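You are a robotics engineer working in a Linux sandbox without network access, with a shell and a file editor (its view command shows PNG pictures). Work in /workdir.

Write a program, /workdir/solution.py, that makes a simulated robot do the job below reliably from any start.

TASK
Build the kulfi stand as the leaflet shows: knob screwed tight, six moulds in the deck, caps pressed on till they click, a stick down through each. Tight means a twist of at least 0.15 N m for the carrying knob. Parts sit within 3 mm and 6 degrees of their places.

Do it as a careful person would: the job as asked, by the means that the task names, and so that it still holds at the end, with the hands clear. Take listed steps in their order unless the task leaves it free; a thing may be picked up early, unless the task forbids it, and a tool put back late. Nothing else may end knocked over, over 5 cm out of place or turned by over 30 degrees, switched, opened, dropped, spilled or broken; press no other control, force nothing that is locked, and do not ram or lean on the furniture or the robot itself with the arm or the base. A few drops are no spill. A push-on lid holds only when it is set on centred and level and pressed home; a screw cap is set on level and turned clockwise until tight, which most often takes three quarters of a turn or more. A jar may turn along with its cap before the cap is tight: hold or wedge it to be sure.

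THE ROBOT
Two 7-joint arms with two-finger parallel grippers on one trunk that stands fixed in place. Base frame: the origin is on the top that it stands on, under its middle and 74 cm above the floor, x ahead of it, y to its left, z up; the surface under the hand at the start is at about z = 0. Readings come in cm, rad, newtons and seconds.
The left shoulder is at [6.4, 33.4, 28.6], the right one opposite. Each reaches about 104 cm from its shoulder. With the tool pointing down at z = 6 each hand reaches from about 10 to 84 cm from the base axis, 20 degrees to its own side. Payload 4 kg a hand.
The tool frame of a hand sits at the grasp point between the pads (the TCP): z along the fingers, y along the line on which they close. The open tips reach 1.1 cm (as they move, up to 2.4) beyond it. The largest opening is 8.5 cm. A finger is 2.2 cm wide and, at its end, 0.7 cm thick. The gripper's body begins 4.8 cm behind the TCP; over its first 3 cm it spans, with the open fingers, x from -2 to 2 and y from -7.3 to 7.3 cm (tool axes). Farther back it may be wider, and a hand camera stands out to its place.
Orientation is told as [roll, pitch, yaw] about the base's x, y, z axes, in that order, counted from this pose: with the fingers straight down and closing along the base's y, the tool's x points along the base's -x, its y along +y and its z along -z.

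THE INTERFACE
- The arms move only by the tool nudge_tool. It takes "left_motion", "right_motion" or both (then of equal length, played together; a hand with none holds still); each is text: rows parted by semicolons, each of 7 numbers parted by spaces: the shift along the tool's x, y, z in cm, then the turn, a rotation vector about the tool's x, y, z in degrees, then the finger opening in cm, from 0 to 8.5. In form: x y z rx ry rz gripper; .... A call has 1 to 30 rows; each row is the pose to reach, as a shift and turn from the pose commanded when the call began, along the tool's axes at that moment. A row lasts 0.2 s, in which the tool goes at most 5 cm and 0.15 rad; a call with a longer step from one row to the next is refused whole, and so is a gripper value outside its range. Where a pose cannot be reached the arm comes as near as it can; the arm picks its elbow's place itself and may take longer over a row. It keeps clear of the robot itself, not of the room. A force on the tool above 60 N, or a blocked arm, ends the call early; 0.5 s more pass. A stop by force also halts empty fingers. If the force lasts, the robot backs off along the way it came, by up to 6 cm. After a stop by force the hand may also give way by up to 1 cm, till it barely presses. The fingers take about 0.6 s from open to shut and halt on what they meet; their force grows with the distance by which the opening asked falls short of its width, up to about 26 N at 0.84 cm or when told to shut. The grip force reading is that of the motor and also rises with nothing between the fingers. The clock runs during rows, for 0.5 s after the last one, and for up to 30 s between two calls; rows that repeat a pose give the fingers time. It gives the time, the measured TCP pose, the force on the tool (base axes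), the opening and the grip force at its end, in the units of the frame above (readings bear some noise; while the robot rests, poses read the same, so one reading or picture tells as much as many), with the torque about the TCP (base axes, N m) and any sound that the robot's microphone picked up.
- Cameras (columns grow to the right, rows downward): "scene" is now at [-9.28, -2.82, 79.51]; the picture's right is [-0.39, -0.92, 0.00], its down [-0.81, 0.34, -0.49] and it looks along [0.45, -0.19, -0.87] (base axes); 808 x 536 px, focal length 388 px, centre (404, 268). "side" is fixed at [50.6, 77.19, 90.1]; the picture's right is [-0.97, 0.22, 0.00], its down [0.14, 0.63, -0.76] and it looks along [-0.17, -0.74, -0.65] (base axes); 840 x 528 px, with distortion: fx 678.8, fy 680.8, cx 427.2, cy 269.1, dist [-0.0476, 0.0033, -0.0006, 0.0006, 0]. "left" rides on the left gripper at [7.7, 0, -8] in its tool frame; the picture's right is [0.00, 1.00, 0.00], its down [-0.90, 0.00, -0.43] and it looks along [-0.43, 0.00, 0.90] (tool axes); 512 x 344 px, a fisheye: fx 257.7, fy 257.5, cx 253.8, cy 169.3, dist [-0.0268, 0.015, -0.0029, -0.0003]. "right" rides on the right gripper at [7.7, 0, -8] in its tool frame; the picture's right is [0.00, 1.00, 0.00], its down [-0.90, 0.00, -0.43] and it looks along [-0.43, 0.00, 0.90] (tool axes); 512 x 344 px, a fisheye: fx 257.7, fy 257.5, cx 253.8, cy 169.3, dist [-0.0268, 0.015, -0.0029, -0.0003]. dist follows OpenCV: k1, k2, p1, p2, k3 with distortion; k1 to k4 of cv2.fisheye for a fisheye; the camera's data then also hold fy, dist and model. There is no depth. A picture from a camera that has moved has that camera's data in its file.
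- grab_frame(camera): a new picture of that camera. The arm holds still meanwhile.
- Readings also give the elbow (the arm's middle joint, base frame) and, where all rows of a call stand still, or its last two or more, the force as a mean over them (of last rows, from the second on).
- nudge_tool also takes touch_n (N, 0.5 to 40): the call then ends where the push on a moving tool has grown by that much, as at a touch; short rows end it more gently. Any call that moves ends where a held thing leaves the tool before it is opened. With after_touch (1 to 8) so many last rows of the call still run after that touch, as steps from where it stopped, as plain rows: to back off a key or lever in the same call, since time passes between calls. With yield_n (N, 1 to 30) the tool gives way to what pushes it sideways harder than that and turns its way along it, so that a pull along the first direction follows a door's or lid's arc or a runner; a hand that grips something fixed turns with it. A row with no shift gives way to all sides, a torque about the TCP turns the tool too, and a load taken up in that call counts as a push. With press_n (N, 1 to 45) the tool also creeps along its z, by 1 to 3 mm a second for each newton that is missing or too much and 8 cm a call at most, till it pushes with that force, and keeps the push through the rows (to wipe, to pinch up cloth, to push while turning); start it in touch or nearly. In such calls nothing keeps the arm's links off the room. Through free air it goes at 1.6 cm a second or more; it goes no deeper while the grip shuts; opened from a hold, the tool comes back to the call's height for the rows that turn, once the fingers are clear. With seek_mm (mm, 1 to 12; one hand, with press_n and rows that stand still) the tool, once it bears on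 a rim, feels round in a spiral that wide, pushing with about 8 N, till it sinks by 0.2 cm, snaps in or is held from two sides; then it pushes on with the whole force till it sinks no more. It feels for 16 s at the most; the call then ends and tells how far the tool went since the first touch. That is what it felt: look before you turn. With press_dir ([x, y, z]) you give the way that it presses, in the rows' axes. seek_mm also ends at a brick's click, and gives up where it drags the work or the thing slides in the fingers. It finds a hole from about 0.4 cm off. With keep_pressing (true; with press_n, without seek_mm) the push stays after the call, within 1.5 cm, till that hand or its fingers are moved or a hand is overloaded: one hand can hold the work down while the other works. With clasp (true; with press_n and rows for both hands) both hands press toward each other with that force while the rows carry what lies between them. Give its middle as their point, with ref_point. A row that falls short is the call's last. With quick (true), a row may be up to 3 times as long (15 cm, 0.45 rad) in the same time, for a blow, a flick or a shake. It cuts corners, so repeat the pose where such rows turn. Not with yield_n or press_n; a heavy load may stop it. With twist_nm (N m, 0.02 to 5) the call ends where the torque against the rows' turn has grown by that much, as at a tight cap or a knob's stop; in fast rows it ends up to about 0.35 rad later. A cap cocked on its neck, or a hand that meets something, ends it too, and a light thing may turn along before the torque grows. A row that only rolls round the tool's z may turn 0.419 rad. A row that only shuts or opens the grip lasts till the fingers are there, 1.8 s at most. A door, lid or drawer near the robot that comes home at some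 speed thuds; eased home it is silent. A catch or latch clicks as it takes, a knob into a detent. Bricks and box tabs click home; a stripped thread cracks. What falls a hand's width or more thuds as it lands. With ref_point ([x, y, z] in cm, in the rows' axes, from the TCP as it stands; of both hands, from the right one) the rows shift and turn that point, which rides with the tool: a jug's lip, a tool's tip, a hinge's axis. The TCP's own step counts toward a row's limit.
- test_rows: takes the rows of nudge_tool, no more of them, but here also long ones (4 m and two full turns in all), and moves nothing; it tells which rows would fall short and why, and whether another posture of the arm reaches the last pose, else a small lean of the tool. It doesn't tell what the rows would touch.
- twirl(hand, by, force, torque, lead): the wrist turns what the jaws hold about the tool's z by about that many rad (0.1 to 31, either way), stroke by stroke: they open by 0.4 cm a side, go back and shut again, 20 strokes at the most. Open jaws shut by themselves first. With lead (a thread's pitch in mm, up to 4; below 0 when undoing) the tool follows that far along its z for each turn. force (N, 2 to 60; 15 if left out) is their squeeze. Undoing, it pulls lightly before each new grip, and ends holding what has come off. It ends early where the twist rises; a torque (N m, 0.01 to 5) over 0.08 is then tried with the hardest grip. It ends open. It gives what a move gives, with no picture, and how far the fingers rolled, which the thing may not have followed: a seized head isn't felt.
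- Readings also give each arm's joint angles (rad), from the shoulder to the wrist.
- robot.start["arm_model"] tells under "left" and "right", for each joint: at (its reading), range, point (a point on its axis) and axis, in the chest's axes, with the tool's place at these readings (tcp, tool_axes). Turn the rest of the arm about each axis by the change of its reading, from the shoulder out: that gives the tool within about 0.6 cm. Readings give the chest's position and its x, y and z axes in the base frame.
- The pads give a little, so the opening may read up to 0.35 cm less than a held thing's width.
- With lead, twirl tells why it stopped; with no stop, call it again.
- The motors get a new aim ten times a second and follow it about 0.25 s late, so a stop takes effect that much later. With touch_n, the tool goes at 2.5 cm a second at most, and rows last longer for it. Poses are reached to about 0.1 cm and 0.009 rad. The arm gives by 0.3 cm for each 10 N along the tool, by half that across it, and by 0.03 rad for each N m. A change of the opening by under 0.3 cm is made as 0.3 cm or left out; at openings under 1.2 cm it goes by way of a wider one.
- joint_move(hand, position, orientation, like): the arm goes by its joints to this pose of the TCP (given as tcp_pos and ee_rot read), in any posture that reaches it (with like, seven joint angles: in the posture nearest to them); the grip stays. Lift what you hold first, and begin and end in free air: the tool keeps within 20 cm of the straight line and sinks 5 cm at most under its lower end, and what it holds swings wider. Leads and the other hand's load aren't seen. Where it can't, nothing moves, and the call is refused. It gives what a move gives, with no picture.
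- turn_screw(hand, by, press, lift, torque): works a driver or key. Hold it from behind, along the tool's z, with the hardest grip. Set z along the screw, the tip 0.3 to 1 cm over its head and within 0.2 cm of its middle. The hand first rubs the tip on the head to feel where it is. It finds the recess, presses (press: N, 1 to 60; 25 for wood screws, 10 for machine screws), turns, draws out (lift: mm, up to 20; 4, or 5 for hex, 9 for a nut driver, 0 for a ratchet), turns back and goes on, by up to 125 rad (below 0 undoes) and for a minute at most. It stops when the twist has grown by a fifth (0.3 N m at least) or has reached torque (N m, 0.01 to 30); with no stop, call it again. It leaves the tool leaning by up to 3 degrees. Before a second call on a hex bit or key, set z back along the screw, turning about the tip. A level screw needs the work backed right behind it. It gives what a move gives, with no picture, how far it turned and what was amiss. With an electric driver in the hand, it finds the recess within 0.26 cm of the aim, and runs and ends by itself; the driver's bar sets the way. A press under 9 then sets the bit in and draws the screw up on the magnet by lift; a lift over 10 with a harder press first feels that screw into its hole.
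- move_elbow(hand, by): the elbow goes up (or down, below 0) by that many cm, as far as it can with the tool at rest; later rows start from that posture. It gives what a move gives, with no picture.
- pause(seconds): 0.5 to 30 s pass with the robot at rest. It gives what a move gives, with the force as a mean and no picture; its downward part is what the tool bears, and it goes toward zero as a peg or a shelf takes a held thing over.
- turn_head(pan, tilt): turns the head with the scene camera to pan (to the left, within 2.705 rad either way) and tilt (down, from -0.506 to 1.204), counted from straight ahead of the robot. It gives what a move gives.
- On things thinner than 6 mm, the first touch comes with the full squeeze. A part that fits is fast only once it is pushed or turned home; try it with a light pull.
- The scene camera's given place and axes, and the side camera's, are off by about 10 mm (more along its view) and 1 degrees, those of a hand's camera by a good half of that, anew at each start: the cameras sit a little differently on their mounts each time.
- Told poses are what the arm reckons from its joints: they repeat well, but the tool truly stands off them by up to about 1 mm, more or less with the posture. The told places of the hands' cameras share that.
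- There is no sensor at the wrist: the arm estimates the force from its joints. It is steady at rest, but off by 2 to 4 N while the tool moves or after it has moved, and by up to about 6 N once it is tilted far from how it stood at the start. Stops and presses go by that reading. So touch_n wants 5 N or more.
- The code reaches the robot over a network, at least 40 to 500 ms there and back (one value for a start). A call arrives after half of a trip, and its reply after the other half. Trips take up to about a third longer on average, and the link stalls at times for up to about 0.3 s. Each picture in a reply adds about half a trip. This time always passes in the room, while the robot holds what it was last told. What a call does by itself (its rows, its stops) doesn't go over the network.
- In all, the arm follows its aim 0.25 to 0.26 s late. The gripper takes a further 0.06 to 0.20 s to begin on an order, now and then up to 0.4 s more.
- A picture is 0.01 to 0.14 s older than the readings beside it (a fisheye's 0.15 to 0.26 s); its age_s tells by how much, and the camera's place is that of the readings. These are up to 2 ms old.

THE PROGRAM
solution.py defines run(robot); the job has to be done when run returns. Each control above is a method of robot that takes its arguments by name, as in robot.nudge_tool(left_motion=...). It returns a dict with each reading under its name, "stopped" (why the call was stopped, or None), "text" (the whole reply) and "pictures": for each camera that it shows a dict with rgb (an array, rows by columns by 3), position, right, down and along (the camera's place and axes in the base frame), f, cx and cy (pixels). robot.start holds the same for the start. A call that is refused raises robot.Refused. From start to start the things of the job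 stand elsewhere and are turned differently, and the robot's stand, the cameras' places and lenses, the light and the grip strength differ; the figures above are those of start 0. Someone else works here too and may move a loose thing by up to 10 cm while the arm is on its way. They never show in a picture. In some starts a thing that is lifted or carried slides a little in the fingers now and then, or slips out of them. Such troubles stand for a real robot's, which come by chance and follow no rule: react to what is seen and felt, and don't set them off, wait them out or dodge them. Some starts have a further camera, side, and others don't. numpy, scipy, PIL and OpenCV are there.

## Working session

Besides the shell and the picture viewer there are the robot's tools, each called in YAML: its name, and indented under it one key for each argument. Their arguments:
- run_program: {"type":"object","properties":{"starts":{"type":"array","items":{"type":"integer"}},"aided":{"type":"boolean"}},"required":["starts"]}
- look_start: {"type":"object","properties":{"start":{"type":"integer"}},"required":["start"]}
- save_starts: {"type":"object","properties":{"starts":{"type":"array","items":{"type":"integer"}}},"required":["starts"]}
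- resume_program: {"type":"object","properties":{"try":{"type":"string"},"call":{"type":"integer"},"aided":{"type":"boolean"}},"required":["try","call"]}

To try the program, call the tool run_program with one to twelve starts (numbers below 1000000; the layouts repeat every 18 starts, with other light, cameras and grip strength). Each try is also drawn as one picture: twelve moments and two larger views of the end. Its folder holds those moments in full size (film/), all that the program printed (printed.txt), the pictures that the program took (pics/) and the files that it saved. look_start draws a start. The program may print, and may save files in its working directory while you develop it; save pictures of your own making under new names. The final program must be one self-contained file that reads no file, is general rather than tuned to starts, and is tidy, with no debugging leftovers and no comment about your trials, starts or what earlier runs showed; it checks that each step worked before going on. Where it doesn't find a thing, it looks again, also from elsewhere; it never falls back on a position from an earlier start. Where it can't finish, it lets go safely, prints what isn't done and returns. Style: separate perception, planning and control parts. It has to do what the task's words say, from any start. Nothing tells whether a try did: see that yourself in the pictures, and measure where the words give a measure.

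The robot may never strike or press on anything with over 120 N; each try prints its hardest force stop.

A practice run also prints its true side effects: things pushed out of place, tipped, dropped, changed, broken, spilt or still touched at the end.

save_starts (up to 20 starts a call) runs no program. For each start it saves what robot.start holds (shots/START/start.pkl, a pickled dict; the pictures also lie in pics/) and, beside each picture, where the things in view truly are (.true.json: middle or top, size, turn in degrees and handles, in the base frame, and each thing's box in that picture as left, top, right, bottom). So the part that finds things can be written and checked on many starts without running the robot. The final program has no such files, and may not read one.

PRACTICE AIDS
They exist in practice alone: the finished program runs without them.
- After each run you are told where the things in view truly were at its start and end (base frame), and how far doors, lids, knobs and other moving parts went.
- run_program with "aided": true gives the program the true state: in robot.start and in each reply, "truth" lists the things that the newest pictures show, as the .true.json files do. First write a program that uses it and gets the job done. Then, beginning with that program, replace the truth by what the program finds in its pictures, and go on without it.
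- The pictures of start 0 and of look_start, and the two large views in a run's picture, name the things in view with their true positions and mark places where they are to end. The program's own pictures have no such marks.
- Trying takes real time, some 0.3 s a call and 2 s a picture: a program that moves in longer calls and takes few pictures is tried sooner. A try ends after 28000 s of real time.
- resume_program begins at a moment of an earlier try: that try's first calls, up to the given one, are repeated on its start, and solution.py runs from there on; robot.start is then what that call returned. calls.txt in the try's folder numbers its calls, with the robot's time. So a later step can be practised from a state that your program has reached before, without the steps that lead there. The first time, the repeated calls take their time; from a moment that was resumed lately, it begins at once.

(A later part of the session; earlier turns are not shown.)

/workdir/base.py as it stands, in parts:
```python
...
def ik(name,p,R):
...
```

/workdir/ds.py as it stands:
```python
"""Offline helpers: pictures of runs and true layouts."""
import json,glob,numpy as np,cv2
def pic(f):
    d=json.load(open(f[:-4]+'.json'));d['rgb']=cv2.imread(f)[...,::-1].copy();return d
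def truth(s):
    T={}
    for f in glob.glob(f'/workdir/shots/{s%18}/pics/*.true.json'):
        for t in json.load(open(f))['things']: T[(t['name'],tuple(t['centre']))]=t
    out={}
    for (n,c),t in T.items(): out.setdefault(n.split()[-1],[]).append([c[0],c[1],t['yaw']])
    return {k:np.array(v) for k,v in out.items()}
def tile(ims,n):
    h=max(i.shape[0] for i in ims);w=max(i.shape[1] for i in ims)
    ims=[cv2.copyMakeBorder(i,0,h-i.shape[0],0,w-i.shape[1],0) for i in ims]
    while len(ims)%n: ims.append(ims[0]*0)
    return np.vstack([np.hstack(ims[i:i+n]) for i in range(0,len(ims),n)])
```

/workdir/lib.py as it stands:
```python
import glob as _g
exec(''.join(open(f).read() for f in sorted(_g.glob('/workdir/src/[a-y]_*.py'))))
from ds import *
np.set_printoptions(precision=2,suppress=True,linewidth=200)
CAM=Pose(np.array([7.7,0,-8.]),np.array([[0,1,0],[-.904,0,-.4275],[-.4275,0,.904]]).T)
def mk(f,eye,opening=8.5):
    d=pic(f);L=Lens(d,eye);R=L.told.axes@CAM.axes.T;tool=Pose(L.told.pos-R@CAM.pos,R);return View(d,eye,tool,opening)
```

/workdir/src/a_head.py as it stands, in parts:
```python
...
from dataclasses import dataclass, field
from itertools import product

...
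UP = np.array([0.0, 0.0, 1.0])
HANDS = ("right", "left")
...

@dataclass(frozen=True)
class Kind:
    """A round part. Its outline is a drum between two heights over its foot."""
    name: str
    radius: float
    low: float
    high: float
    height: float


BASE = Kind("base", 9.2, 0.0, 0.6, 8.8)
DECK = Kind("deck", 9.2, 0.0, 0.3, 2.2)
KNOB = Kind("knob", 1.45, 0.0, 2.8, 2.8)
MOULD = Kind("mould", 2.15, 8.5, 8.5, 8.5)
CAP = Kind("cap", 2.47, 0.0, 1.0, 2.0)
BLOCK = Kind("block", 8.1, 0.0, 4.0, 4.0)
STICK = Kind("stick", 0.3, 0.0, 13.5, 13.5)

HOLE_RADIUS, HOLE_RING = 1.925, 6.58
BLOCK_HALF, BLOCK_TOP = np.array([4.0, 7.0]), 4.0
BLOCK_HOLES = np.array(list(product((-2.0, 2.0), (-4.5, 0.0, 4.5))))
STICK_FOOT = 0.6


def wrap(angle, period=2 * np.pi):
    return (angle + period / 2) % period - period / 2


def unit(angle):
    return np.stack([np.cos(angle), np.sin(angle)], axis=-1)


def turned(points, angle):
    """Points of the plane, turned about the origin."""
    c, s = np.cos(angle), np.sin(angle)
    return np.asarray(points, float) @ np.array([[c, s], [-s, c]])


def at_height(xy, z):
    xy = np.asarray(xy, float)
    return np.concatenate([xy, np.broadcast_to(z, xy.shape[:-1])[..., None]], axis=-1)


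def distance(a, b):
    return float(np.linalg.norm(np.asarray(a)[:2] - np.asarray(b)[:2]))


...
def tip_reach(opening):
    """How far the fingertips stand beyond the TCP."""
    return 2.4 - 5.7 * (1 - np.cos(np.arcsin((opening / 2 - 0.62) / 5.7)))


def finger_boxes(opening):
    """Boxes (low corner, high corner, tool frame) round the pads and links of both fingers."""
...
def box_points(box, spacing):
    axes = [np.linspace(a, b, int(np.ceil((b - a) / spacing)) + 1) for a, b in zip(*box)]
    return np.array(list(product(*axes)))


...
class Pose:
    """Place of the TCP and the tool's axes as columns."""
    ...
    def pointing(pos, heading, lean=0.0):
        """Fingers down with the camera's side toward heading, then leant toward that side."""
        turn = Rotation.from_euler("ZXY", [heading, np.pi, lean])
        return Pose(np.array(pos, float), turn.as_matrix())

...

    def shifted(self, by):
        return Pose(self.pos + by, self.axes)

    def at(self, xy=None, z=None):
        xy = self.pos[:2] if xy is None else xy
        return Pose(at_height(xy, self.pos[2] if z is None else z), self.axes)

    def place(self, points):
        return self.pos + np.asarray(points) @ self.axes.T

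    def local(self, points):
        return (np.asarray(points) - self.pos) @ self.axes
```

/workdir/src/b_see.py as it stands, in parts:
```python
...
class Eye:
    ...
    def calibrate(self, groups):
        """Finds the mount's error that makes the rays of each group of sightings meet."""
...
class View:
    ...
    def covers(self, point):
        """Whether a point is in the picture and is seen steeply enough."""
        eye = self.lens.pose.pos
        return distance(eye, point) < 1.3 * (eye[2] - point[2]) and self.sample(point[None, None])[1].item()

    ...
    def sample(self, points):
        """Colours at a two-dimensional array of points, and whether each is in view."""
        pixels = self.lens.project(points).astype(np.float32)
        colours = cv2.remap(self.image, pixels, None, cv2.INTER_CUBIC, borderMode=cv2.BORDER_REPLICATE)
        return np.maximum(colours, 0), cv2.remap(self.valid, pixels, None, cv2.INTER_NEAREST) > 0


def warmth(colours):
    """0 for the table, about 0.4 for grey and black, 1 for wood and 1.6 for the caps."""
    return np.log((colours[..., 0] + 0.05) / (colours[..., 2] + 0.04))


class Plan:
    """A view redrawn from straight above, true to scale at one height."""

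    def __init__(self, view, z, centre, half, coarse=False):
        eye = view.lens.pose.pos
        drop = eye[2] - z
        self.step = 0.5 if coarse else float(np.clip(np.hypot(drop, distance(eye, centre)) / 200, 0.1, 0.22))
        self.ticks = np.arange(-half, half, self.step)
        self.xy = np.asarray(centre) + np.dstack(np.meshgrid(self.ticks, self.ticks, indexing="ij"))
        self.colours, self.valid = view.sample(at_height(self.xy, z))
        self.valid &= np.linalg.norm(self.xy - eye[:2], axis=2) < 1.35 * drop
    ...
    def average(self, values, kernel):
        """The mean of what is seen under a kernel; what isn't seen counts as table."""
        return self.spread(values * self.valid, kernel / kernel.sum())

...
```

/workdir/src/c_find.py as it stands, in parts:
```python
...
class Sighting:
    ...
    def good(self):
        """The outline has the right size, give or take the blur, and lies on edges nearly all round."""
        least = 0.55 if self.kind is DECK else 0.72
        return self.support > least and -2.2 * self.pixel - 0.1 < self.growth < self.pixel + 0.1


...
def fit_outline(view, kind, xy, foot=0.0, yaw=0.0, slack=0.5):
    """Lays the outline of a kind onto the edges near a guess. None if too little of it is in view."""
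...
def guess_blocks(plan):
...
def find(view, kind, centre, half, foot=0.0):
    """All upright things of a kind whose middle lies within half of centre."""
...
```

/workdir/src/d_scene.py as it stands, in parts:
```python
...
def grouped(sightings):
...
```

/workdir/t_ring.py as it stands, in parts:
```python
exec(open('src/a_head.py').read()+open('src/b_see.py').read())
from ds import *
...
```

View /workdir/v/a.png

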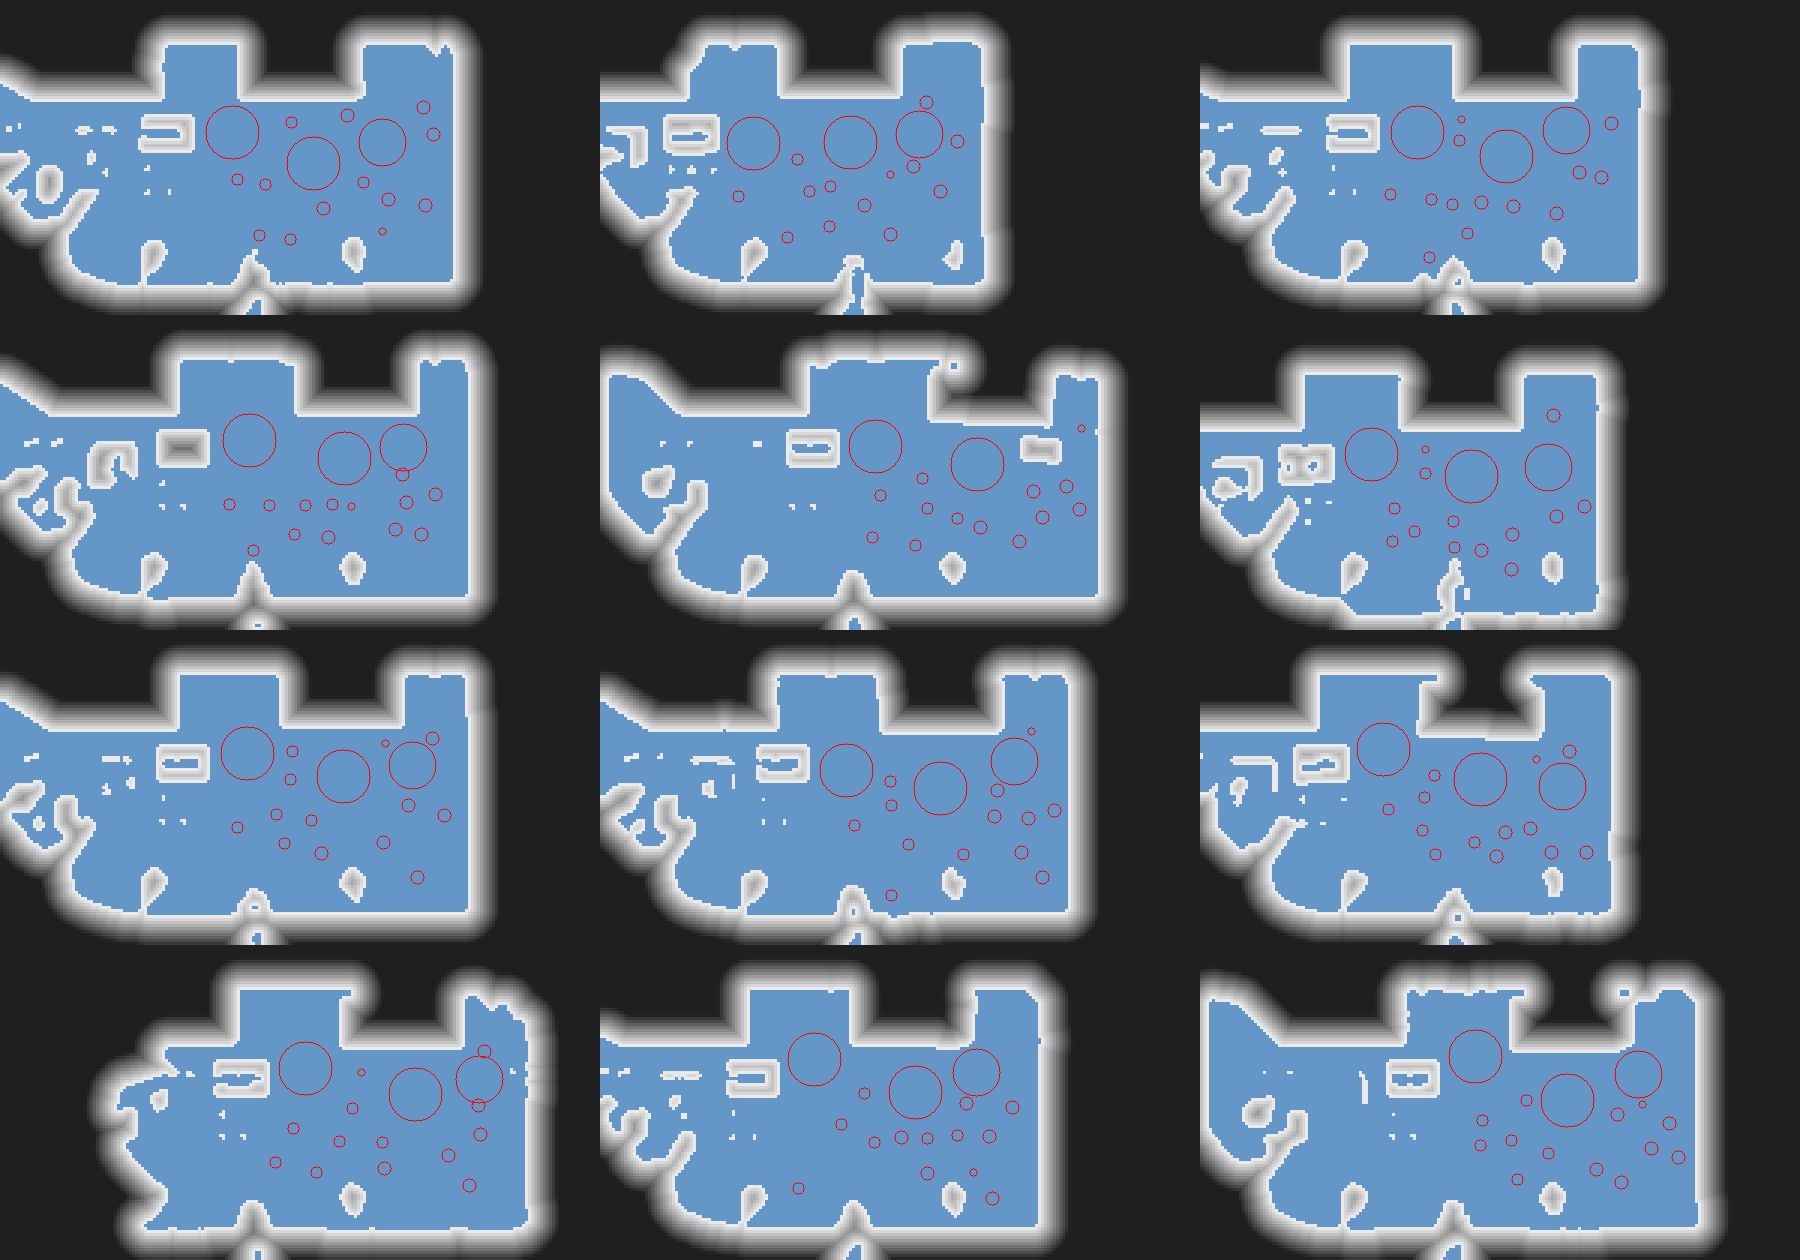

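```bash
cd /workdir && cat > t_blk.py <<'EOF'
from lib import *
ims=[]
for s in (5,11,2):
    T=truth(s);b=T['stick'].mean(0)
    eye=Eye()
    V=[mk(f,eye) for f in sorted(glob.glob(f'runs/011_start{s}/pics/*right.png'))[1:]]
    S=[f for v in V for k in (MOULD,CAP,BASE) for f in find(v,k,v.middle,32)];eye.calibrate(grouped(S))
    for v in V[:5]:
        p=Plan(v,2,v.middle,40,True);g=list(guess_blocks(p))
        f=fit_outline(v,BLOCK,b[:2],0,wrap(np.radians(b[2]+90),np.pi),1.2)
        print(s,[(a.round(),round(float(y),2)) for a,y in g],f and (f.xy-b[:2],round(f.yaw,3),round(f.growth,2),round(f.support,2),round(f.seen,2),round(f.pixel,2)))
        p=Plan(v,2,b[:2],11);im=(np.clip(p.colours*eye.table_colours[0],0,255)*(.5+.5*p.valid[...,None])).astype(np.uint8)[::-1,::-1,::-1]
        ims.append(cv2.resize(im,(300,300)))
cv2.imwrite('v/a.png',tile(ims,5))
EOF
python t_blk.py
```

```text
5 [(array([ 44., -62.]), 0.0)] (array([ 0.18, -0.01]), np.float64(-0.097), np.float64(0.11), np.float64(0.85), np.float64(1.0), np.float64(0.19))
5 [(array([ 44., -62.]), -0.1)] (array([ 0.04, -0.03]), np.float64(-0.102), np.float64(0.08), np.float64(0.93), np.float64(1.0), np.float64(0.15))
5 [(array([ 45., -63.]), -0.1)] (array([ 0.17, -0.3 ]), np.float64(-0.101), np.float64(0.09), np.float64(0.86), np.float64(1.0), np.float64(0.13))
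5 [(array([ 44., -63.]), -0.1)] (array([-0.28, -0.19]), np.float64(-0.148), np.float64(0.05), np.float64(0.5), np.float64(1.0), np.float64(0.18))
5 [] None
11 [(array([ 49., -40.]), 0.31)] (array([0.12, 0.24]), np.float64(0.158), np.float64(0.07), np.float64(0.85), np.float64(1.0), np.float64(0.23))
11 [(array([ 47., -41.]), 0.1)] (array([0.04, 0.18]), np.float64(0.148), np.float64(0.06), np.float64(0.94), np.float64(1.0), np.float64(0.19))
11 [] None
11 [(array([ 47., -41.]), 0.1)] (array([-0.01,  0.07]), np.float64(0.162), np.float64(0.05), np.float64(0.96), np.float64(1.0), np.float64(0.15))
11 [(array([ 47., -38.]), -1.57)] (array([ 0.04, -0.01]), np.float64(0.157), np.float64(0.05), np.float64(0.98), np.float64(0.47), np.float64(0.13))
2 [] None
2 [(array([ 45., -28.]), 0.0)] (array([-0.18,  0.49]), np.float64(0.048), np.float64(0.38), np.float64(0.98), np.float64(0.53), np.float64(0.24))
2 [] None
2 [(array([ 44., -21.]), 0.1)] (array([-0.02,  0.18]), np.float64(0.046), np.float64(0.09), np.float64(0.94), np.float64(1.0), np.float64(0.17))
2 [(array([ 45., -21.]), 0.0)] (array([0.03, 0.22]), np.float64(0.041), np.float64(0.05), np.float64(0.88), np.float64(1.0), np.float64(0.14))
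```

```bash
cd /workdir && cat > t_blk.py <<'EOF'
from lib import *
for s in (5,11):
    T=truth(s);b=T['stick'].mean(0)
    eye=Eye()
    V=[mk(f,eye) for f in sorted(glob.glob(f'runs/011_start{s}/pics/*right.png'))[1:]]
    for v in V[:5]:
        p=Plan(v,2,v.middle,41.6,True)
        for xy,yaw in guess_blocks(p):
            for i in range(3):
                f=fit_outline(v,BLOCK,xy,0,yaw,1.2)
                if not f: break
                print(s,i,xy,round(yaw,2),'->',f.xy-b[:2],np.array([f.yaw,f.growth,f.support,f.seen,f.pixel]),f.good);xy,yaw=f.xy,f.yaw
EOF
python t_blk.py
```

```text
5 0 [ 44.89 -61.64] 0.0 -> [ 1.48 -0.18] [-0.09  0.36  0.84  1.    0.2 ] False
5 1 [ 45.9  -62.34] -0.09 -> [ 1.47 -0.18] [-0.09  0.36  0.85  1.    0.2 ] False
5 2 [ 45.89 -62.34] -0.09 -> [ 1.48 -0.18] [-0.09  0.36  0.84  1.    0.2 ] False
5 0 [ 44.8  -61.97] -0.1 -> [ 0.61 -0.28] [-0.1   0.26  0.93  1.    0.15] False
5 1 [ 45.02 -62.45] -0.1 -> [ 0.61 -0.28] [-0.1   0.26  0.93  1.    0.15] False
5 2 [ 45.02 -62.45] -0.1 -> [ 0.61 -0.27] [-0.1   0.27  0.95  1.    0.15] False
5 0 [ 45.62 -63.05] -0.1 -> [ 0.97 -0.45] [-0.1   0.25  0.72  1.    0.14] False
5 1 [ 45.39 -62.61] -0.1 -> [ 0.98 -0.43] [-0.1   0.25  0.71  1.    0.14] False
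5 2 [ 45.39 -62.59] -0.1 -> [ 0.98 -0.44] [-0.1   0.24  0.71  1.    0.14] False
5 0 [ 44.95 -63.56] -0.1 -> [ 0.34 -1.12] [-0.15  0.25  0.41  1.    0.18] False
5 1 [ 44.76 -63.29] -0.15 -> [ 0.33 -1.09] [-0.15  0.26  0.39  1.    0.18] False
5 2 [ 44.75 -63.26] -0.15 -> [ 0.35 -1.11] [-0.15  0.24  0.38  1.    0.18] False
11 0 [ 47.   -41.64] 0.0 -> [-0.28 -1.26] [ 0.16 -0.09  0.85  1.    0.23] True
11 1 [ 46.57 -42.49] 0.16 -> [-0.28 -1.26] [ 0.16 -0.09  0.85  1.    0.23] True
11 2 [ 46.57 -42.5 ] 0.16 -> [-0.28 -1.26] [ 0.16 -0.09  0.85  1.    0.23] True
11 0 [ 47.35 -41.45] 0.1 -> [ 0.5  -0.83] [ 0.15 -0.07  0.95  1.    0.18] True
11 1 [ 47.35 -42.07] 0.15 -> [ 0.5  -0.85] [ 0.15 -0.07  0.95  1.    0.18] True
11 2 [ 47.35 -42.08] 0.15 -> [ 0.5  -0.84] [ 0.15 -0.07  0.95  1.    0.18] True
11 0 [ 47.   -41.61] 0.1 -> [ 0.54 -0.01] [ 0.15 -0.02  0.95  1.    0.15] True
11 1 [ 47.39 -41.24] 0.15 -> [ 0.54 -0.01] [ 0.15 -0.02  0.96  1.    0.15] True
11 2 [ 47.39 -41.24] 0.15 -> [ 0.54 -0.01] [ 0.15 -0.02  0.95  1.    0.15] True
11 0 [ 47.   -41.11] 0.1 -> [ 0.54 -0.01] [ 0.15 -0.02  0.95  1.    0.15] True
11 1 [ 47.39 -41.24] 0.15 -> [ 0.54 -0.01] [ 0.15 -0.02  0.95  1.    0.15] True
11 2 [ 47.39 -41.24] 0.15 -> [ 0.54 -0.01] [ 0.15 -0.02  0.95  1.    0.15] True
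11 0 [ 48.92 -38.27] -1.57 -> [2.66 2.8 ] [-1.42  0.24  0.64  0.61  0.13] False
11 1 [ 49.51 -38.43] -1.42 -> [2.66 2.81] [-1.42  0.24  0.66  0.61  0.13] False
11 2 [ 49.51 -38.42] -1.42 -> [2.67 2.8 ] [-1.43  0.25  0.64  0.61  0.13] False
```

```bash
cd /workdir && python - <<'EOF'
s=open('src/a_head.py').read()
a=s.index('@dataclass(frozen=True)\nclass Kind');b=s.index('def wrap(')
s=s[:a]+'''@dataclass(frozen=True)
class Kind:
    """A kind of part. Heights count from its foot."""
    name: str
    count: int
    radius: float          # its outline is a drum of this radius ...
    low: float             # ... from this height ...
    high: float            # ... to this one
    tiers: tuple           # (radius, top) of the drums that it fills
    width: float = 0.0     # across the place where it is gripped
    grip: float = 0.0      # height of the TCP when it is gripped
    opening: float = 0.0   # of the fingers round it

    @property
    def height(self):
        return max(top for _, top in self.tiers)


BASE = Kind("base", 1, 9.2, 0.0, 0.6, ((9.2, 0.6), (1.1, 8.8)))
DECK = Kind("deck", 1, 9.2, 0.0, 0.3, ((9.2, 0.3), (1.15, 2.2)), 2.27, 2.9, 4.5)
KNOB = Kind("knob", 1, 1.45, 0.0, 2.8, ((1.5, 2.8),), 3.0, 3.1, 4.8)
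MOULD = Kind("mould", 6, 2.15, 8.5, 8.5, ((2.2, 8.5),), 4.3, 8.7, 6.0)
CAP = Kind("cap", 6, 2.47, 0.0, 1.0, ((2.5, 1.0), (0.8, 2.0)), 1.57, 3.55, 3.6)
BLOCK = Kind("block", 1, 8.1, 0.0, 4.0, ((1.9, 4.0),))
STICK = Kind("stick", 6, 0.3, 0.0, 13.5, ((0.3, 13.5),), 0.58, 13.2, 2.4)

HOLE_RADIUS, HOLE_RING = 1.925, 6.58
BLOCK_HALF = np.array([4.0, 7.0])
BLOCK_HOLES, STICK_FOOT = np.array(list(product((-2.0, 2.0), (-4.5, 0.0, 4.5)))), 0.6

# Height of a part's foot where it first meets the stand, and where it is home.
ENTRY = {DECK: 8.8, KNOB: 8.8, MOULD: 5.7, CAP: 9.0, STICK: 10.3}
HOME = {DECK: 5.4, KNOB: 7.6, MOULD: 0.6, CAP: 8.3, STICK: 1.0}
TIGHT = 0.15


class Trouble(Exception):
    """A step has not worked and may be tried again."""


class Hopeless(Exception):
    """The job can't go on."""


'''+s[b:]
s=s.replace('''    def shifted(self, by):
        return Pose(self.pos + by, self.axes)
''','''    def shifted(self, by):
        return Pose(self.pos + by, self.axes)

    def raised(self, by):
        return self.shifted(by * UP)

    def turn_to(self, other):
        """The rotation vector, about the own axes, that leads to another pose."""
        return Rotation.from_matrix(self.axes.T @ other.axes).as_rotvec()

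    def toward(self, other, share):
        turn = Rotation.from_rotvec(share * self.turn_to(other)).as_matrix()
        return Pose(self.pos + share * (other.pos - self.pos), self.axes @ turn)

    def line_to(self, other, step=4.0):
        """Evenly spaced poses up to another one, each within a row's reach of the last."""
        steps = max(np.linalg.norm(other.pos - self.pos) / step, np.linalg.norm(self.turn_to(other)) / 0.13)
        count = max(int(np.ceil(steps)), 1)
        return [self.toward(other, k / count) for k in range(1, count + 1)]
''')
open('src/a_head.py','w').write(s)

s=open('src/c_find.py').read()
s=s.replace('''        return self.support > least and -2.2 * self.pixel - 0.1 < self.growth < self.pixel + 0.1
''','''        slack = 0.08 + 0.02 * self.kind.radius
        return self.support > least and -2.2 * self.pixel - slack < self.growth < self.pixel + slack
''')
open('src/c_find.py','w').write(s)
s=open('src/b_see.py').read()
s=s.replace('''

class Plan:''','''

def is_table(colours):
    green = np.log((colours[..., 1] + 0.05) / (colours[..., 2] + 0.05))
    return (warmth(colours) < 0.16) & (green < 0.1) & (colours.mean(axis=-1) > 0.3)


class Plan:''')
open('src/b_see.py','w').write(s)
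EOF
cat > src/d_scene.py <<'EOF'


@dataclass(eq=False)
class Thing:
    """A part where it is thought to be. Its riders go along when it moves."""
    kind: Kind
    xy: np.ndarray
    yaw: float = 0.0
    foot: float = 0.0
    built: bool = False
    merit: float = 0.0
    riders: list = field(default_factory=list)

    @property
    def top(self):
        """The middle of the outline's upper edge."""
        return at_height(self.xy, self.foot + self.kind.high)

    def move(self, xy, turn=0.0):
        for rider in self.riders:
            rider.move(xy + turned(rider.xy - self.xy, turn))
        self.xy, self.yaw = xy, self.yaw + turn

    def take(self, sightings):
        """Moves to where some sightings agree that it is."""
        weight = np.array([s.error for s in sightings]) ** -2
        period = np.pi if self.kind is BLOCK else np.pi / 3
        turn = np.average([wrap(s.yaw - self.yaw, period) for s in sightings], weights=weight)
        self.move(np.average([s.xy for s in sightings], axis=0, weights=weight),
                  turn if self.kind in (BLOCK, DECK) else 0.0)

    def seen_in(self, view, slack=0.4):
        """The sighting of this thing about where it is thought to be, or None."""
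        fit = fit_outline(view, self.kind, self.xy, self.foot, self.yaw, slack)
        return fit if fit and fit.good and distance(fit.xy, self.xy) < 1.5 * slack else None

    def gone_from(self, view):
        """Whether the view shows bare table where this thing should be."""
        spots = self.xy + 0.6 * self.kind.radius * unit(np.arange(12) * np.pi / 6)
        colours, valid = view.sample(at_height(spots, self.top[2])[None])
        return (is_table(colours) & valid).mean() > 0.4

    def drums(self):
        """Rows of x, y, radius and top that together fill the thing."""
        middles = [self.xy]
        if self.kind is BLOCK:
            middles = self.xy + turned(list(product((-2.7, 0, 2.7), np.linspace(-5.7, 5.7, 5))), self.yaw)
        return np.array([(*xy, radius, self.foot + top) for xy in middles for radius, top in self.kind.tiers])

    def gap_to(self, xy):
        drums = self.drums()
        return (np.linalg.norm(np.asarray(xy)[..., None, :] - drums[:, :2], axis=-1) - drums[:, 2]).min(axis=-1)

    def hull(self):
        """Points round the thing."""
        ring = unit(np.arange(16) * np.pi / 8)
        return np.vstack([at_height(self.xy + radius * ring, self.foot + z)
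                          for radius, top in self.kind.tiers for z in (0.0, top)])


def grouped(sightings):
    groups = []
    for sighting in sorted(sightings, key=lambda s: s.error):
        near = [g for g in groups if g[0].kind is sighting.kind and distance(g[0].xy, sighting.xy) < 2.0]
        if near:
            near[0].append(sighting)
        else:
            groups.append([sighting])
    return groups


def agreeing(thing, views):
    """The sightings of a thing, if most of the views that should show it do. Sets its merit."""
    fits = [fit_outline(view, thing.kind, thing.xy, thing.foot, thing.yaw, 0.4)
            for view in views if view.covers(thing.top)]
    fits = [fit for fit in fits if fit and fit.seen > 0.6]
    good = [fit for fit in fits if fit.good and distance(fit.xy, thing.xy) < 3 * fit.error + 0.2]
    thing.merit = sum(fit.support for fit in good) / (len(fits) + 1)
    return good if len(good) >= max(2, 0.4 * len(fits)) else []


class Ground:
    """Where bare table has been seen, on a grid of 1 cm."""

    CORNER, SHAPE = np.array([-15.0, -115.0]), (105, 200)

    def __init__(self):
        self.xy = self.CORNER + np.moveaxis(np.indices(self.SHAPE), 0, -1)
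        self.votes, self.looks = np.zeros(self.SHAPE), np.zeros(self.SHAPE)
        self.under_parts = np.zeros(self.SHAPE, bool)
        self.room = np.full(self.SHAPE, -20.0)

    def add(self, views, things):
        for view in views:
            eye = view.lens.pose.pos
            colours, valid = view.sample(at_height(self.xy, 0.0))
            valid &= np.linalg.norm(self.xy - eye[:2], axis=2) < 1.3 * eye[2]
            self.votes += valid & is_table(colours)
            self.looks += valid
        for thing in things:
            self.under_parts |= thing.gap_to(self.xy) < 1.5
        bare = (self.votes > 0.2 * self.looks) | self.under_parts
        bare = cv2.medianBlur(bare.astype(np.uint8), 3) > 0
        self.room = np.where(bare, distance_transform_edt(bare) - 0.5, 0.5 - distance_transform_edt(~bare))

    def room_at(self, xy):
        """The distance to the edge of the bare table; below 0 beyond it."""
        return map_coordinates(self.room, (xy - self.CORNER).T, order=1, mode="nearest")


class Scene:
    """What is known of the table: the parts on it and the bare places."""

    SOUGHT = (DECK, BASE, BLOCK, MOULD, CAP, KNOB)

    def __init__(self):
        self.things = []
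        self.ground = Ground()
        self.groups = []

    def loose(self, kind):
        return [t for t in self.things if t.kind is kind and not t.built]

    def built(self, kind):
        return [t for t in self.things if t.kind is kind and t.built]

    def missing(self):
        return [kind for kind in self.SOUGHT if len(self.loose(kind) + self.built(kind)) < kind.count]

    def has_room_for(self, kind, xy, instead_of=None):
        """Whether a thing of this kind could stand at xy without being inside another."""
        core = 0.7 * min(kind.radius, 4.0)
        return all(t.gap_to(xy) > core for t in self.things if t is not instead_of and t.kind is not STICK)

    def calibrate(self, views, groups):
        for eye in dict.fromkeys(view.lens.eye for view in views):
            eye.calibrate(self.groups + groups)

    def chart(self, views):
        """Finds all loose parts anew in the views of a survey."""
        rough = grouped(s for view in views for kind in (MOULD, CAP) for s in find(view, kind, view.middle, 32))
        self.calibrate(views, rough)
        old_block = self.loose(BLOCK)
        self.things = [t for t in self.things if t.built or t.kind is STICK]
        kept = []
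        for kind in self.SOUGHT:
            candidates = []
            for group in grouped(s for view in views for s in find(view, kind, view.middle, 32)):
                thing = Thing(kind, group[0].xy, group[0].yaw)
                thing.take(group)
                candidates.append((thing, agreeing(thing, views)))
            for thing, sightings in sorted(candidates, key=lambda pair: -pair[0].merit):
                if sightings and kind in self.missing() and self.has_room_for(kind, thing.xy):
                    self.things.append(thing)
                    kept.append((thing, sightings))
        self.calibrate(views, [sightings for _, sightings in kept])
        for thing, sightings in kept:
            if thing.kind is BLOCK and old_block:
                self.things[self.things.index(thing)] = thing = old_block[0]
            thing.take(sightings)
        self.stock_block()
        self.ground.add(views, self.things)
        return [sightings for _, sightings in kept]

    def stock_block(self):
        """A block that is found for the first time has a stick in each hole."""
        if not self.loose(STICK) and not self.built(STICK):
            for block in self.loose(BLOCK):
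                block.riders = [Thing(STICK, xy, foot=STICK_FOOT) for xy in block.xy + turned(BLOCK_HOLES, block.yaw)]
                self.things += block.riders

    def refine(self, views):
        """Learns a camera's mount, and the places of the parts, from several close views."""
        found = [(t, agreeing(t, views)) for t in self.things if t.kind is not STICK]
        found = [(thing, sightings) for thing, sightings in found if sightings]
        self.groups += [sightings for _, sightings in found]
        self.calibrate(views, [])
        for thing, sightings in found:
            thing.take(sightings)

    def find_again(self, thing, view):
        """Looks round a thing's place for one like it that isn't known yet, and takes that for it."""
        found = [s for s in find(view, thing.kind, thing.xy, 13.0, thing.foot)
                 if thing.built or self.has_room_for(thing.kind, s.xy, instead_of=thing)]
        if found:
            thing.take([min(found, key=lambda s: distance(s.xy, thing.xy))])
        return bool(found)

    def refresh(self, view):
        """Follows loose parts that have been moved since they were last seen."""
        for thing in self.things:
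            if thing.kind is not STICK and not thing.built and view.covers(thing.top) \
                    and thing.gone_from(view) and not thing.seen_in(view):
                self.find_again(thing, view)

    def remove(self, thing):
        self.things.remove(thing)
        for other in self.things:
            if thing in other.riders:
                other.riders.remove(thing)

    def build(self, thing, xy, onto):
        """Notes that a part is home on another."""
        thing.xy, thing.foot, thing.built = np.array(xy), HOME[thing.kind], True
        self.things.append(thing)
        onto.riders.append(thing)
EOF
cat > src/e_plan.py <<'EOF'


# ======================================================================================
# Planning
# ======================================================================================

SHOULDERS = {"right": np.array([6.0, -33.0, 28.58]), "left": np.array([6.0, 33.0, 28.58])}
INWARD = {"right": 1.0, "left": -1.0}
UPPER_ARM, FOREARM, HAND_LENGTH = 42.08, 31.43, 30.95
JOINT_LIMITS = np.array([2.6, 2.1, 3.0, 2.45, 1.3, 1.98, 2.8])
TRUNK = np.array([(6.0, -33.0, 5.0, 40.0), (6.0, 33.0, 5.0, 40.0), (-0.5, 0.0, 4.5, 80.0)])
HAND_BOXES = [((-3.8, -3.8, -17.0), (3.8, 3.8, -9.0)), ((2.0, -3.0, -12.0), (10.2, 3.0, -6.8))]

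# Poses round a shoulder: azimuth toward the other arm, radius, height, twist of the hand.
PARK = {"right": (-1.15, 30, 34, 0.0), "left": (-0.4, 30, 35, 0.0)}
SURVEYS = (
    (("left", ((0.0, 40, 32, 0.0), (0.3, 32, 26, -1.4), (0.7, 48, 32, 0.0), (0.8, 36, 26, 1.4), (1.05, 32, 30, 0.0))),
     ("right", ((-1.3, 36, 34, 0.0), (-0.73, 48, 32, 0.0), (-0.6, 36, 26, 1.4), (-0.1, 44, 32, 0.0),
                (0.15, 32, 26, -1.4), (0.6, 48, 32, 0.0), (0.75, 36, 26, 1.4), (1.0, 32, 30, 0.0)))),
    (("left", ((-0.2, 34, 28, -1.0), (0.2, 46, 30, 0.8), (0.6, 30, 28, 0.6), (1.0, 42, 28, -0.9))),
     ("right", ((-1.1, 46, 30, -0.8), (-1.0, 28, 28, 0.0), (-0.45, 50, 30, -1.4), (-0.3, 28, 28, 0.0),
                (0.3, 44, 30, 1.0), (0.5, 28, 28, -0.3), (1.0, 42, 28, -0.9)))),
)


def joint_angles(hand, pose):
    """The arm's posture with the elbow straight over the line from shoulder to wrist."""
    wrist = pose.pos - HAND_LENGTH * pose.axes[:, 2] - SHOULDERS[hand]
    swing = np.arctan2(wrist[1], wrist[0])
    elbow = np.arccos(np.clip((wrist @ wrist - UPPER_ARM ** 2 - FOREARM ** 2) / (2 * UPPER_ARM * FOREARM), -1, 1))
    lift = np.arctan2(np.hypot(*wrist[:2]), wrist[2]) \
        - np.arctan2(FOREARM * np.sin(elbow), UPPER_ARM + FOREARM * np.cos(elbow))
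    rest = Rotation.from_euler("ZY", [swing, lift + elbow]).as_matrix().T @ pose.axes @ np.diag([-1, -1, 1])
    roll = wrap(np.arctan2(rest[1, 2], rest[0, 2]), np.pi)
    rest = Rotation.from_euler("Z", -roll).as_matrix() @ rest
    bend, spin = np.arctan2(rest[0, 2], rest[2, 2]), np.arctan2(rest[1, 0], rest[1, 1])
    side = INWARD[hand]
    return np.array([side * swing, lift, 0.0, elbow, -side * roll, bend, -side * spin])


def reaches(hand, pose):
    angles = joint_angles(hand, pose)
    return angles[3] > 0.35 and np.all(abs(angles) < JOINT_LIMITS)


def azimuth(hand, xy):
    return float(np.arctan2(*(xy[:2] - SHOULDERS[hand][:2])[::-1]))


def to_polar(hand, pose):
    """Azimuth, radius, height, twist and lean of a pose round a shoulder."""
    swing = azimuth(hand, pose.pos)
    return np.array([swing, distance(pose.pos, SHOULDERS[hand]), pose.pos[2], wrap(pose.heading - swing), pose.lean])


def from_polar(hand, polar):
    swing, radius, z, twist, lean = polar
    return Pose.pointing(at_height(SHOULDERS[hand][:2] + radius * unit(swing), z), swing + twist, lean)


def station(hand, swing, radius, z, twist):
    return from_polar(hand, (INWARD[hand] * swing, radius, z, INWARD[hand] * twist, 0.0))


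def arc(hand, start, goal):
    """Poses from start to goal that swing round the shoulder, so the arm keeps its posture."""
    a, b = to_polar(hand, start), to_polar(hand, goal)
    swing, radius, z, twist, lean = b - a
    length = np.linalg.norm([swing * max(a[1], b[1]), radius, z])
    count = int(max(length / 4.0, np.hypot(swing + twist, lean) / 0.13, abs(swing) / 0.13)) + 1
    return [from_polar(hand, a + (b - a) * k / count) for k in range(1, count + 1)]


def hold_pose(kind, xy, foot, heading, lean=0.0):
    """The pose that grips an upright part. A leaning hand grips it near the lower corner of its pads."""
    tip = tip_reach(kind.width)
    aside = 0.7 if lean else 0.0
    pose = Pose.pointing(at_height(xy, foot + kind.grip - tip + (1.1 - aside) * abs(np.sin(lean))), heading, lean)
    return pose.shifted(-pose.axes @ [aside, 0.0, tip])


@cache
def hand_points(opening):
    return np.vstack([box_points(box, 1.2) for box in finger_boxes(opening) + HAND_BOXES])


class Obstacles:
    """The known parts and the trunk as upright drums; whatever isn't bare table as a steep hill."""

    SLOPE, HILL_TOP = 2.5, 28.0

    def __init__(self, scene, ignored=()):
        self.ground = scene.ground
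        self.drums = np.vstack([TRUNK] + [t.drums() for t in scene.things if t not in ignored])

    def gaps(self, points):
        """The least distance from the points to each drum and, last, to the hills."""
        middle = points[:, :2].mean(axis=0)
        drums = self.drums[np.linalg.norm(self.drums[:, :2] - middle, axis=1) - self.drums[:, 2] < 18]
        aside = np.linalg.norm(points[:, None, :2] - drums[:, :2], axis=2) - drums[:, 2]
        above = points[:, 2:] - drums[:, 3]
        to_drums = np.hypot(np.maximum(aside, 0), np.maximum(above, 0)) + np.minimum(np.maximum(aside, above), 0)
        to_slope = (self.SLOPE * self.ground.room_at(points[:, :2]) + points[:, 2]) / np.hypot(self.SLOPE, 1)
        return np.append(to_drums.min(axis=0), np.maximum(to_slope, points[:, 2] - self.HILL_TOP).min())


@dataclass
class Choice:
    cost: float
    hand: str
    pose: Pose


@dataclass
class Transfer:
    """How to fetch a part. With a stopover it is set down there to be gripped anew."""
    cost: float
    thing: Thing
    grasp: Choice
    stopover: Choice = None


class Planner:
    LEANS = (-0.2, -0.35, -0.5, -0.65)

    def __init__(self, scene):
        self.scene = scene
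        self.refused = []

    def hold(self, hand, kind, xy, foot, leans=(0.0,), twist=0.0, ignored=()):
        """The roomiest pose in which a hand can hold a part at a place and rise from there, or None."""
        below = [t for t in self.scene.things if distance(t.xy, xy) < 1.0]
        obstacles = Obstacles(self.scene, [*below, *ignored])
        best = None
        for lean, turn in product(leans, np.arange(-2.6, 2.7, 0.2)):
            pose = hold_pose(kind, xy, foot, azimuth(hand, xy) + turn, lean)
            if not (reaches(hand, pose) and reaches(hand, pose.raised(12.0))) or self.is_refused(hand, pose):
                continue
            gaps = obstacles.gaps(pose.place(hand_points(kind.opening)))
            cost = (np.maximum(2.5 - gaps, 0) ** 2).sum() + 0.15 * abs(turn - twist) + 0.1 * turn ** 2 + 3 * abs(lean)
            if gaps[:-1].min(initial=1.0) > 0.3 and gaps[-1] > -1.0 and (best is None or cost < best.cost):
                best = Choice(cost, hand, pose)
        return best

    def refuse(self, choice):
        self.refused.append(choice)

    def is_refused(self, hand, pose):
        return any(c.hand == hand and distance(c.pose.pos, pose.pos) < 1.0 and
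                   np.linalg.norm(c.pose.turn_to(pose)) < 0.12 for c in self.refused)

    def transfer(self, things, site, hand_at_work):
        """The easiest way to bring one of some like things to a site on the stand."""
        kind = things[0].kind
        placers = [hand for hand in HANDS if self.hold(hand, kind, site, HOME[kind])]
        plans = []
        for thing, hand in product(things, placers):
            grasp = self.hold(hand, kind, thing.xy, thing.foot)
            if grasp:
                stretch = max(distance(xy, SHOULDERS[hand]) for xy in (thing.xy, site))
                extra = 0.5 * max(stretch - 60, 0) + 3 * (hand != hand_at_work) + 2 * (hand != "right")
                plans.append(Transfer(grasp.cost + extra + 0.02 * distance(thing.xy, site), thing, grasp))
        if not plans:
            plans = [plan for thing in things for plan in self.detours(thing, site, placers)]
        return min(plans, key=lambda plan: plan.cost, default=None)

    def detours(self, thing, site, placers):
        for hand in HANDS:
            grasp = self.hold(hand, thing.kind, thing.xy, thing.foot, (0.0, *self.LEANS))
            stopover = grasp and self.stopover(thing, grasp, site, placers)
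            if stopover:
                yield Transfer(grasp.cost + stopover.cost + 2 * (hand not in placers), thing, grasp, stopover)

    def stopover(self, thing, grasp, site, placers):
        """A bare spot that the fetching hand and a placing one both reach well."""
        spots = self.scene.ground.xy[::3, ::3].reshape(-1, 2)
        room = np.min([self.scene.ground.room_at(spots) - 2] +
                      [t.gap_to(spots) for t in self.scene.things if t is not thing], axis=0) - thing.kind.radius
        cost = 0.03 * (np.linalg.norm(spots - thing.xy, axis=1) + np.linalg.norm(spots - site, axis=1)) \
            + 0.3 * np.maximum(7 - room, 0) ** 2
        spans = {hand: np.linalg.norm(spots - SHOULDERS[hand][:2], axis=1) for hand in HANDS}
        handy = np.any([(spans[hand] > 29) & (spans[hand] < 58) for hand in placers], axis=0)
        usable = np.flatnonzero((room > 2.0) & handy & (spans[grasp.hand] < 62))
        lean = round(grasp.pose.lean, 3)
        for i in sorted(usable, key=lambda i: cost[i])[:12]:
            down = self.hold(grasp.hand, thing.kind, spots[i], 0.0, (lean,), ignored=[thing])
            if down and any(self.hold(hand, thing.kind, spots[i], 0.0, ignored=[thing]) for hand in placers):
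                return Choice(down.cost + cost[i], down.hand, down.pose)
        return None

    def route(self, hand, start, goal, body):
        """Up, round the shoulder and down again, as low as leaves room for the body's points."""
        obstacles = Obstacles(self.scene)
        best, best_gap = None, 0.0
        for cruise in np.arange(min(start.pos[2], goal.pos[2]), 46.0, 1.5):
            rise, fall = (pose.at(z=max(pose.pos[2], cruise)) for pose in (start, goal))
            across = [rise] + arc(hand, rise, fall)
            gap = 2.5
            for pose in across:
                points = pose.place(body)
                gap = min(gap, obstacles.gaps(points).min(), points[:, 2].min())
                if gap <= best_gap:
                    break
            if gap > best_gap and all(reaches(hand, pose) for pose in across[1:]):
                best, best_gap = (rise, across[1:], fall), gap + 0.2
            if best_gap > 2.5:
                break
        if best is None:
            raise Trouble(f"there is no free way for the {hand} hand")
        rise, across, fall = best
        return (start.line_to(rise) if rise.pos[2] > start.pos[2] else []) + across + fall.line_to(goal, 3.0)

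    def lookouts(self, hand, xy, spots):
        """Those poses over a place, given as height and twist, that are in reach and have room."""
        obstacles = Obstacles(self.scene)
        poses = [Pose.pointing(at_height(xy, z), azimuth(hand, xy) + twist) for z, twist in spots]
        return [pose for pose in poses
                if reaches(hand, pose) and obstacles.gaps(pose.place(hand_points(8.5))).min() > 1.5]
EOF
sed -i 's/^from itertools import product/from functools import cache\nfrom itertools import product/' src/a_head.py
python - <<'EOF'
import os;os.chdir('/workdir')
exec(open('lib.py').read())
import base
for hand in HANDS:
    for i in range(3):
        p=from_polar(hand,np.random.uniform([-1,25,3,-2,-.5],[1,55,30,2,0]));print(joint_angles(hand,p),np.array(base.ik(hand,p.pos,p.axes)),to_polar(hand,p))
print(len(hand_points(6.0)))
import sys;print(sys.version)
EOF
```

```text
[ 0.7   0.75  0.    1.21 -0.09  1.38 -0.43] [ 0.7   0.75  0.    1.21 -0.09  1.38 -0.43] [ 0.75 52.06 17.58 -0.51 -0.21]
[ 0.81  0.55  0.    1.88 -0.19  0.84 -0.73] [ 0.81  0.55  0.    1.88 -0.19  0.84 -0.73] [ 0.93 38.93 10.29 -0.98 -0.19]
[0.91 0.26 0.   1.72 0.01 1.37 0.02] [0.91 0.26 0.   1.72 0.01 1.37 0.02] [ 0.91 33.26 26.59  0.03 -0.21]
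[1.09 0.26 0.   1.74 0.29 1.34 0.9 ] [1.09 0.26 0.   1.74 0.29 1.34 0.9 ] [-0.84 34.65 27.04 -1.24 -0.34]
[0.51 0.78 0.   1.66 0.25 0.97 0.52] [0.51 0.78 0.   1.66 0.25 0.97 0.52] [-0.36 42.85  5.03 -0.84 -0.33]
[0.61 0.75 0.   1.62 0.19 0.78 1.46] [0.61 0.75 0.   1.62 0.19 0.78 1.46] [-0.53 50.99  6.07 -1.68 -0.13]
1430
3.13.15 (main, Aug  5 2026, 12:25:43) [GCC 15.3.0]
```

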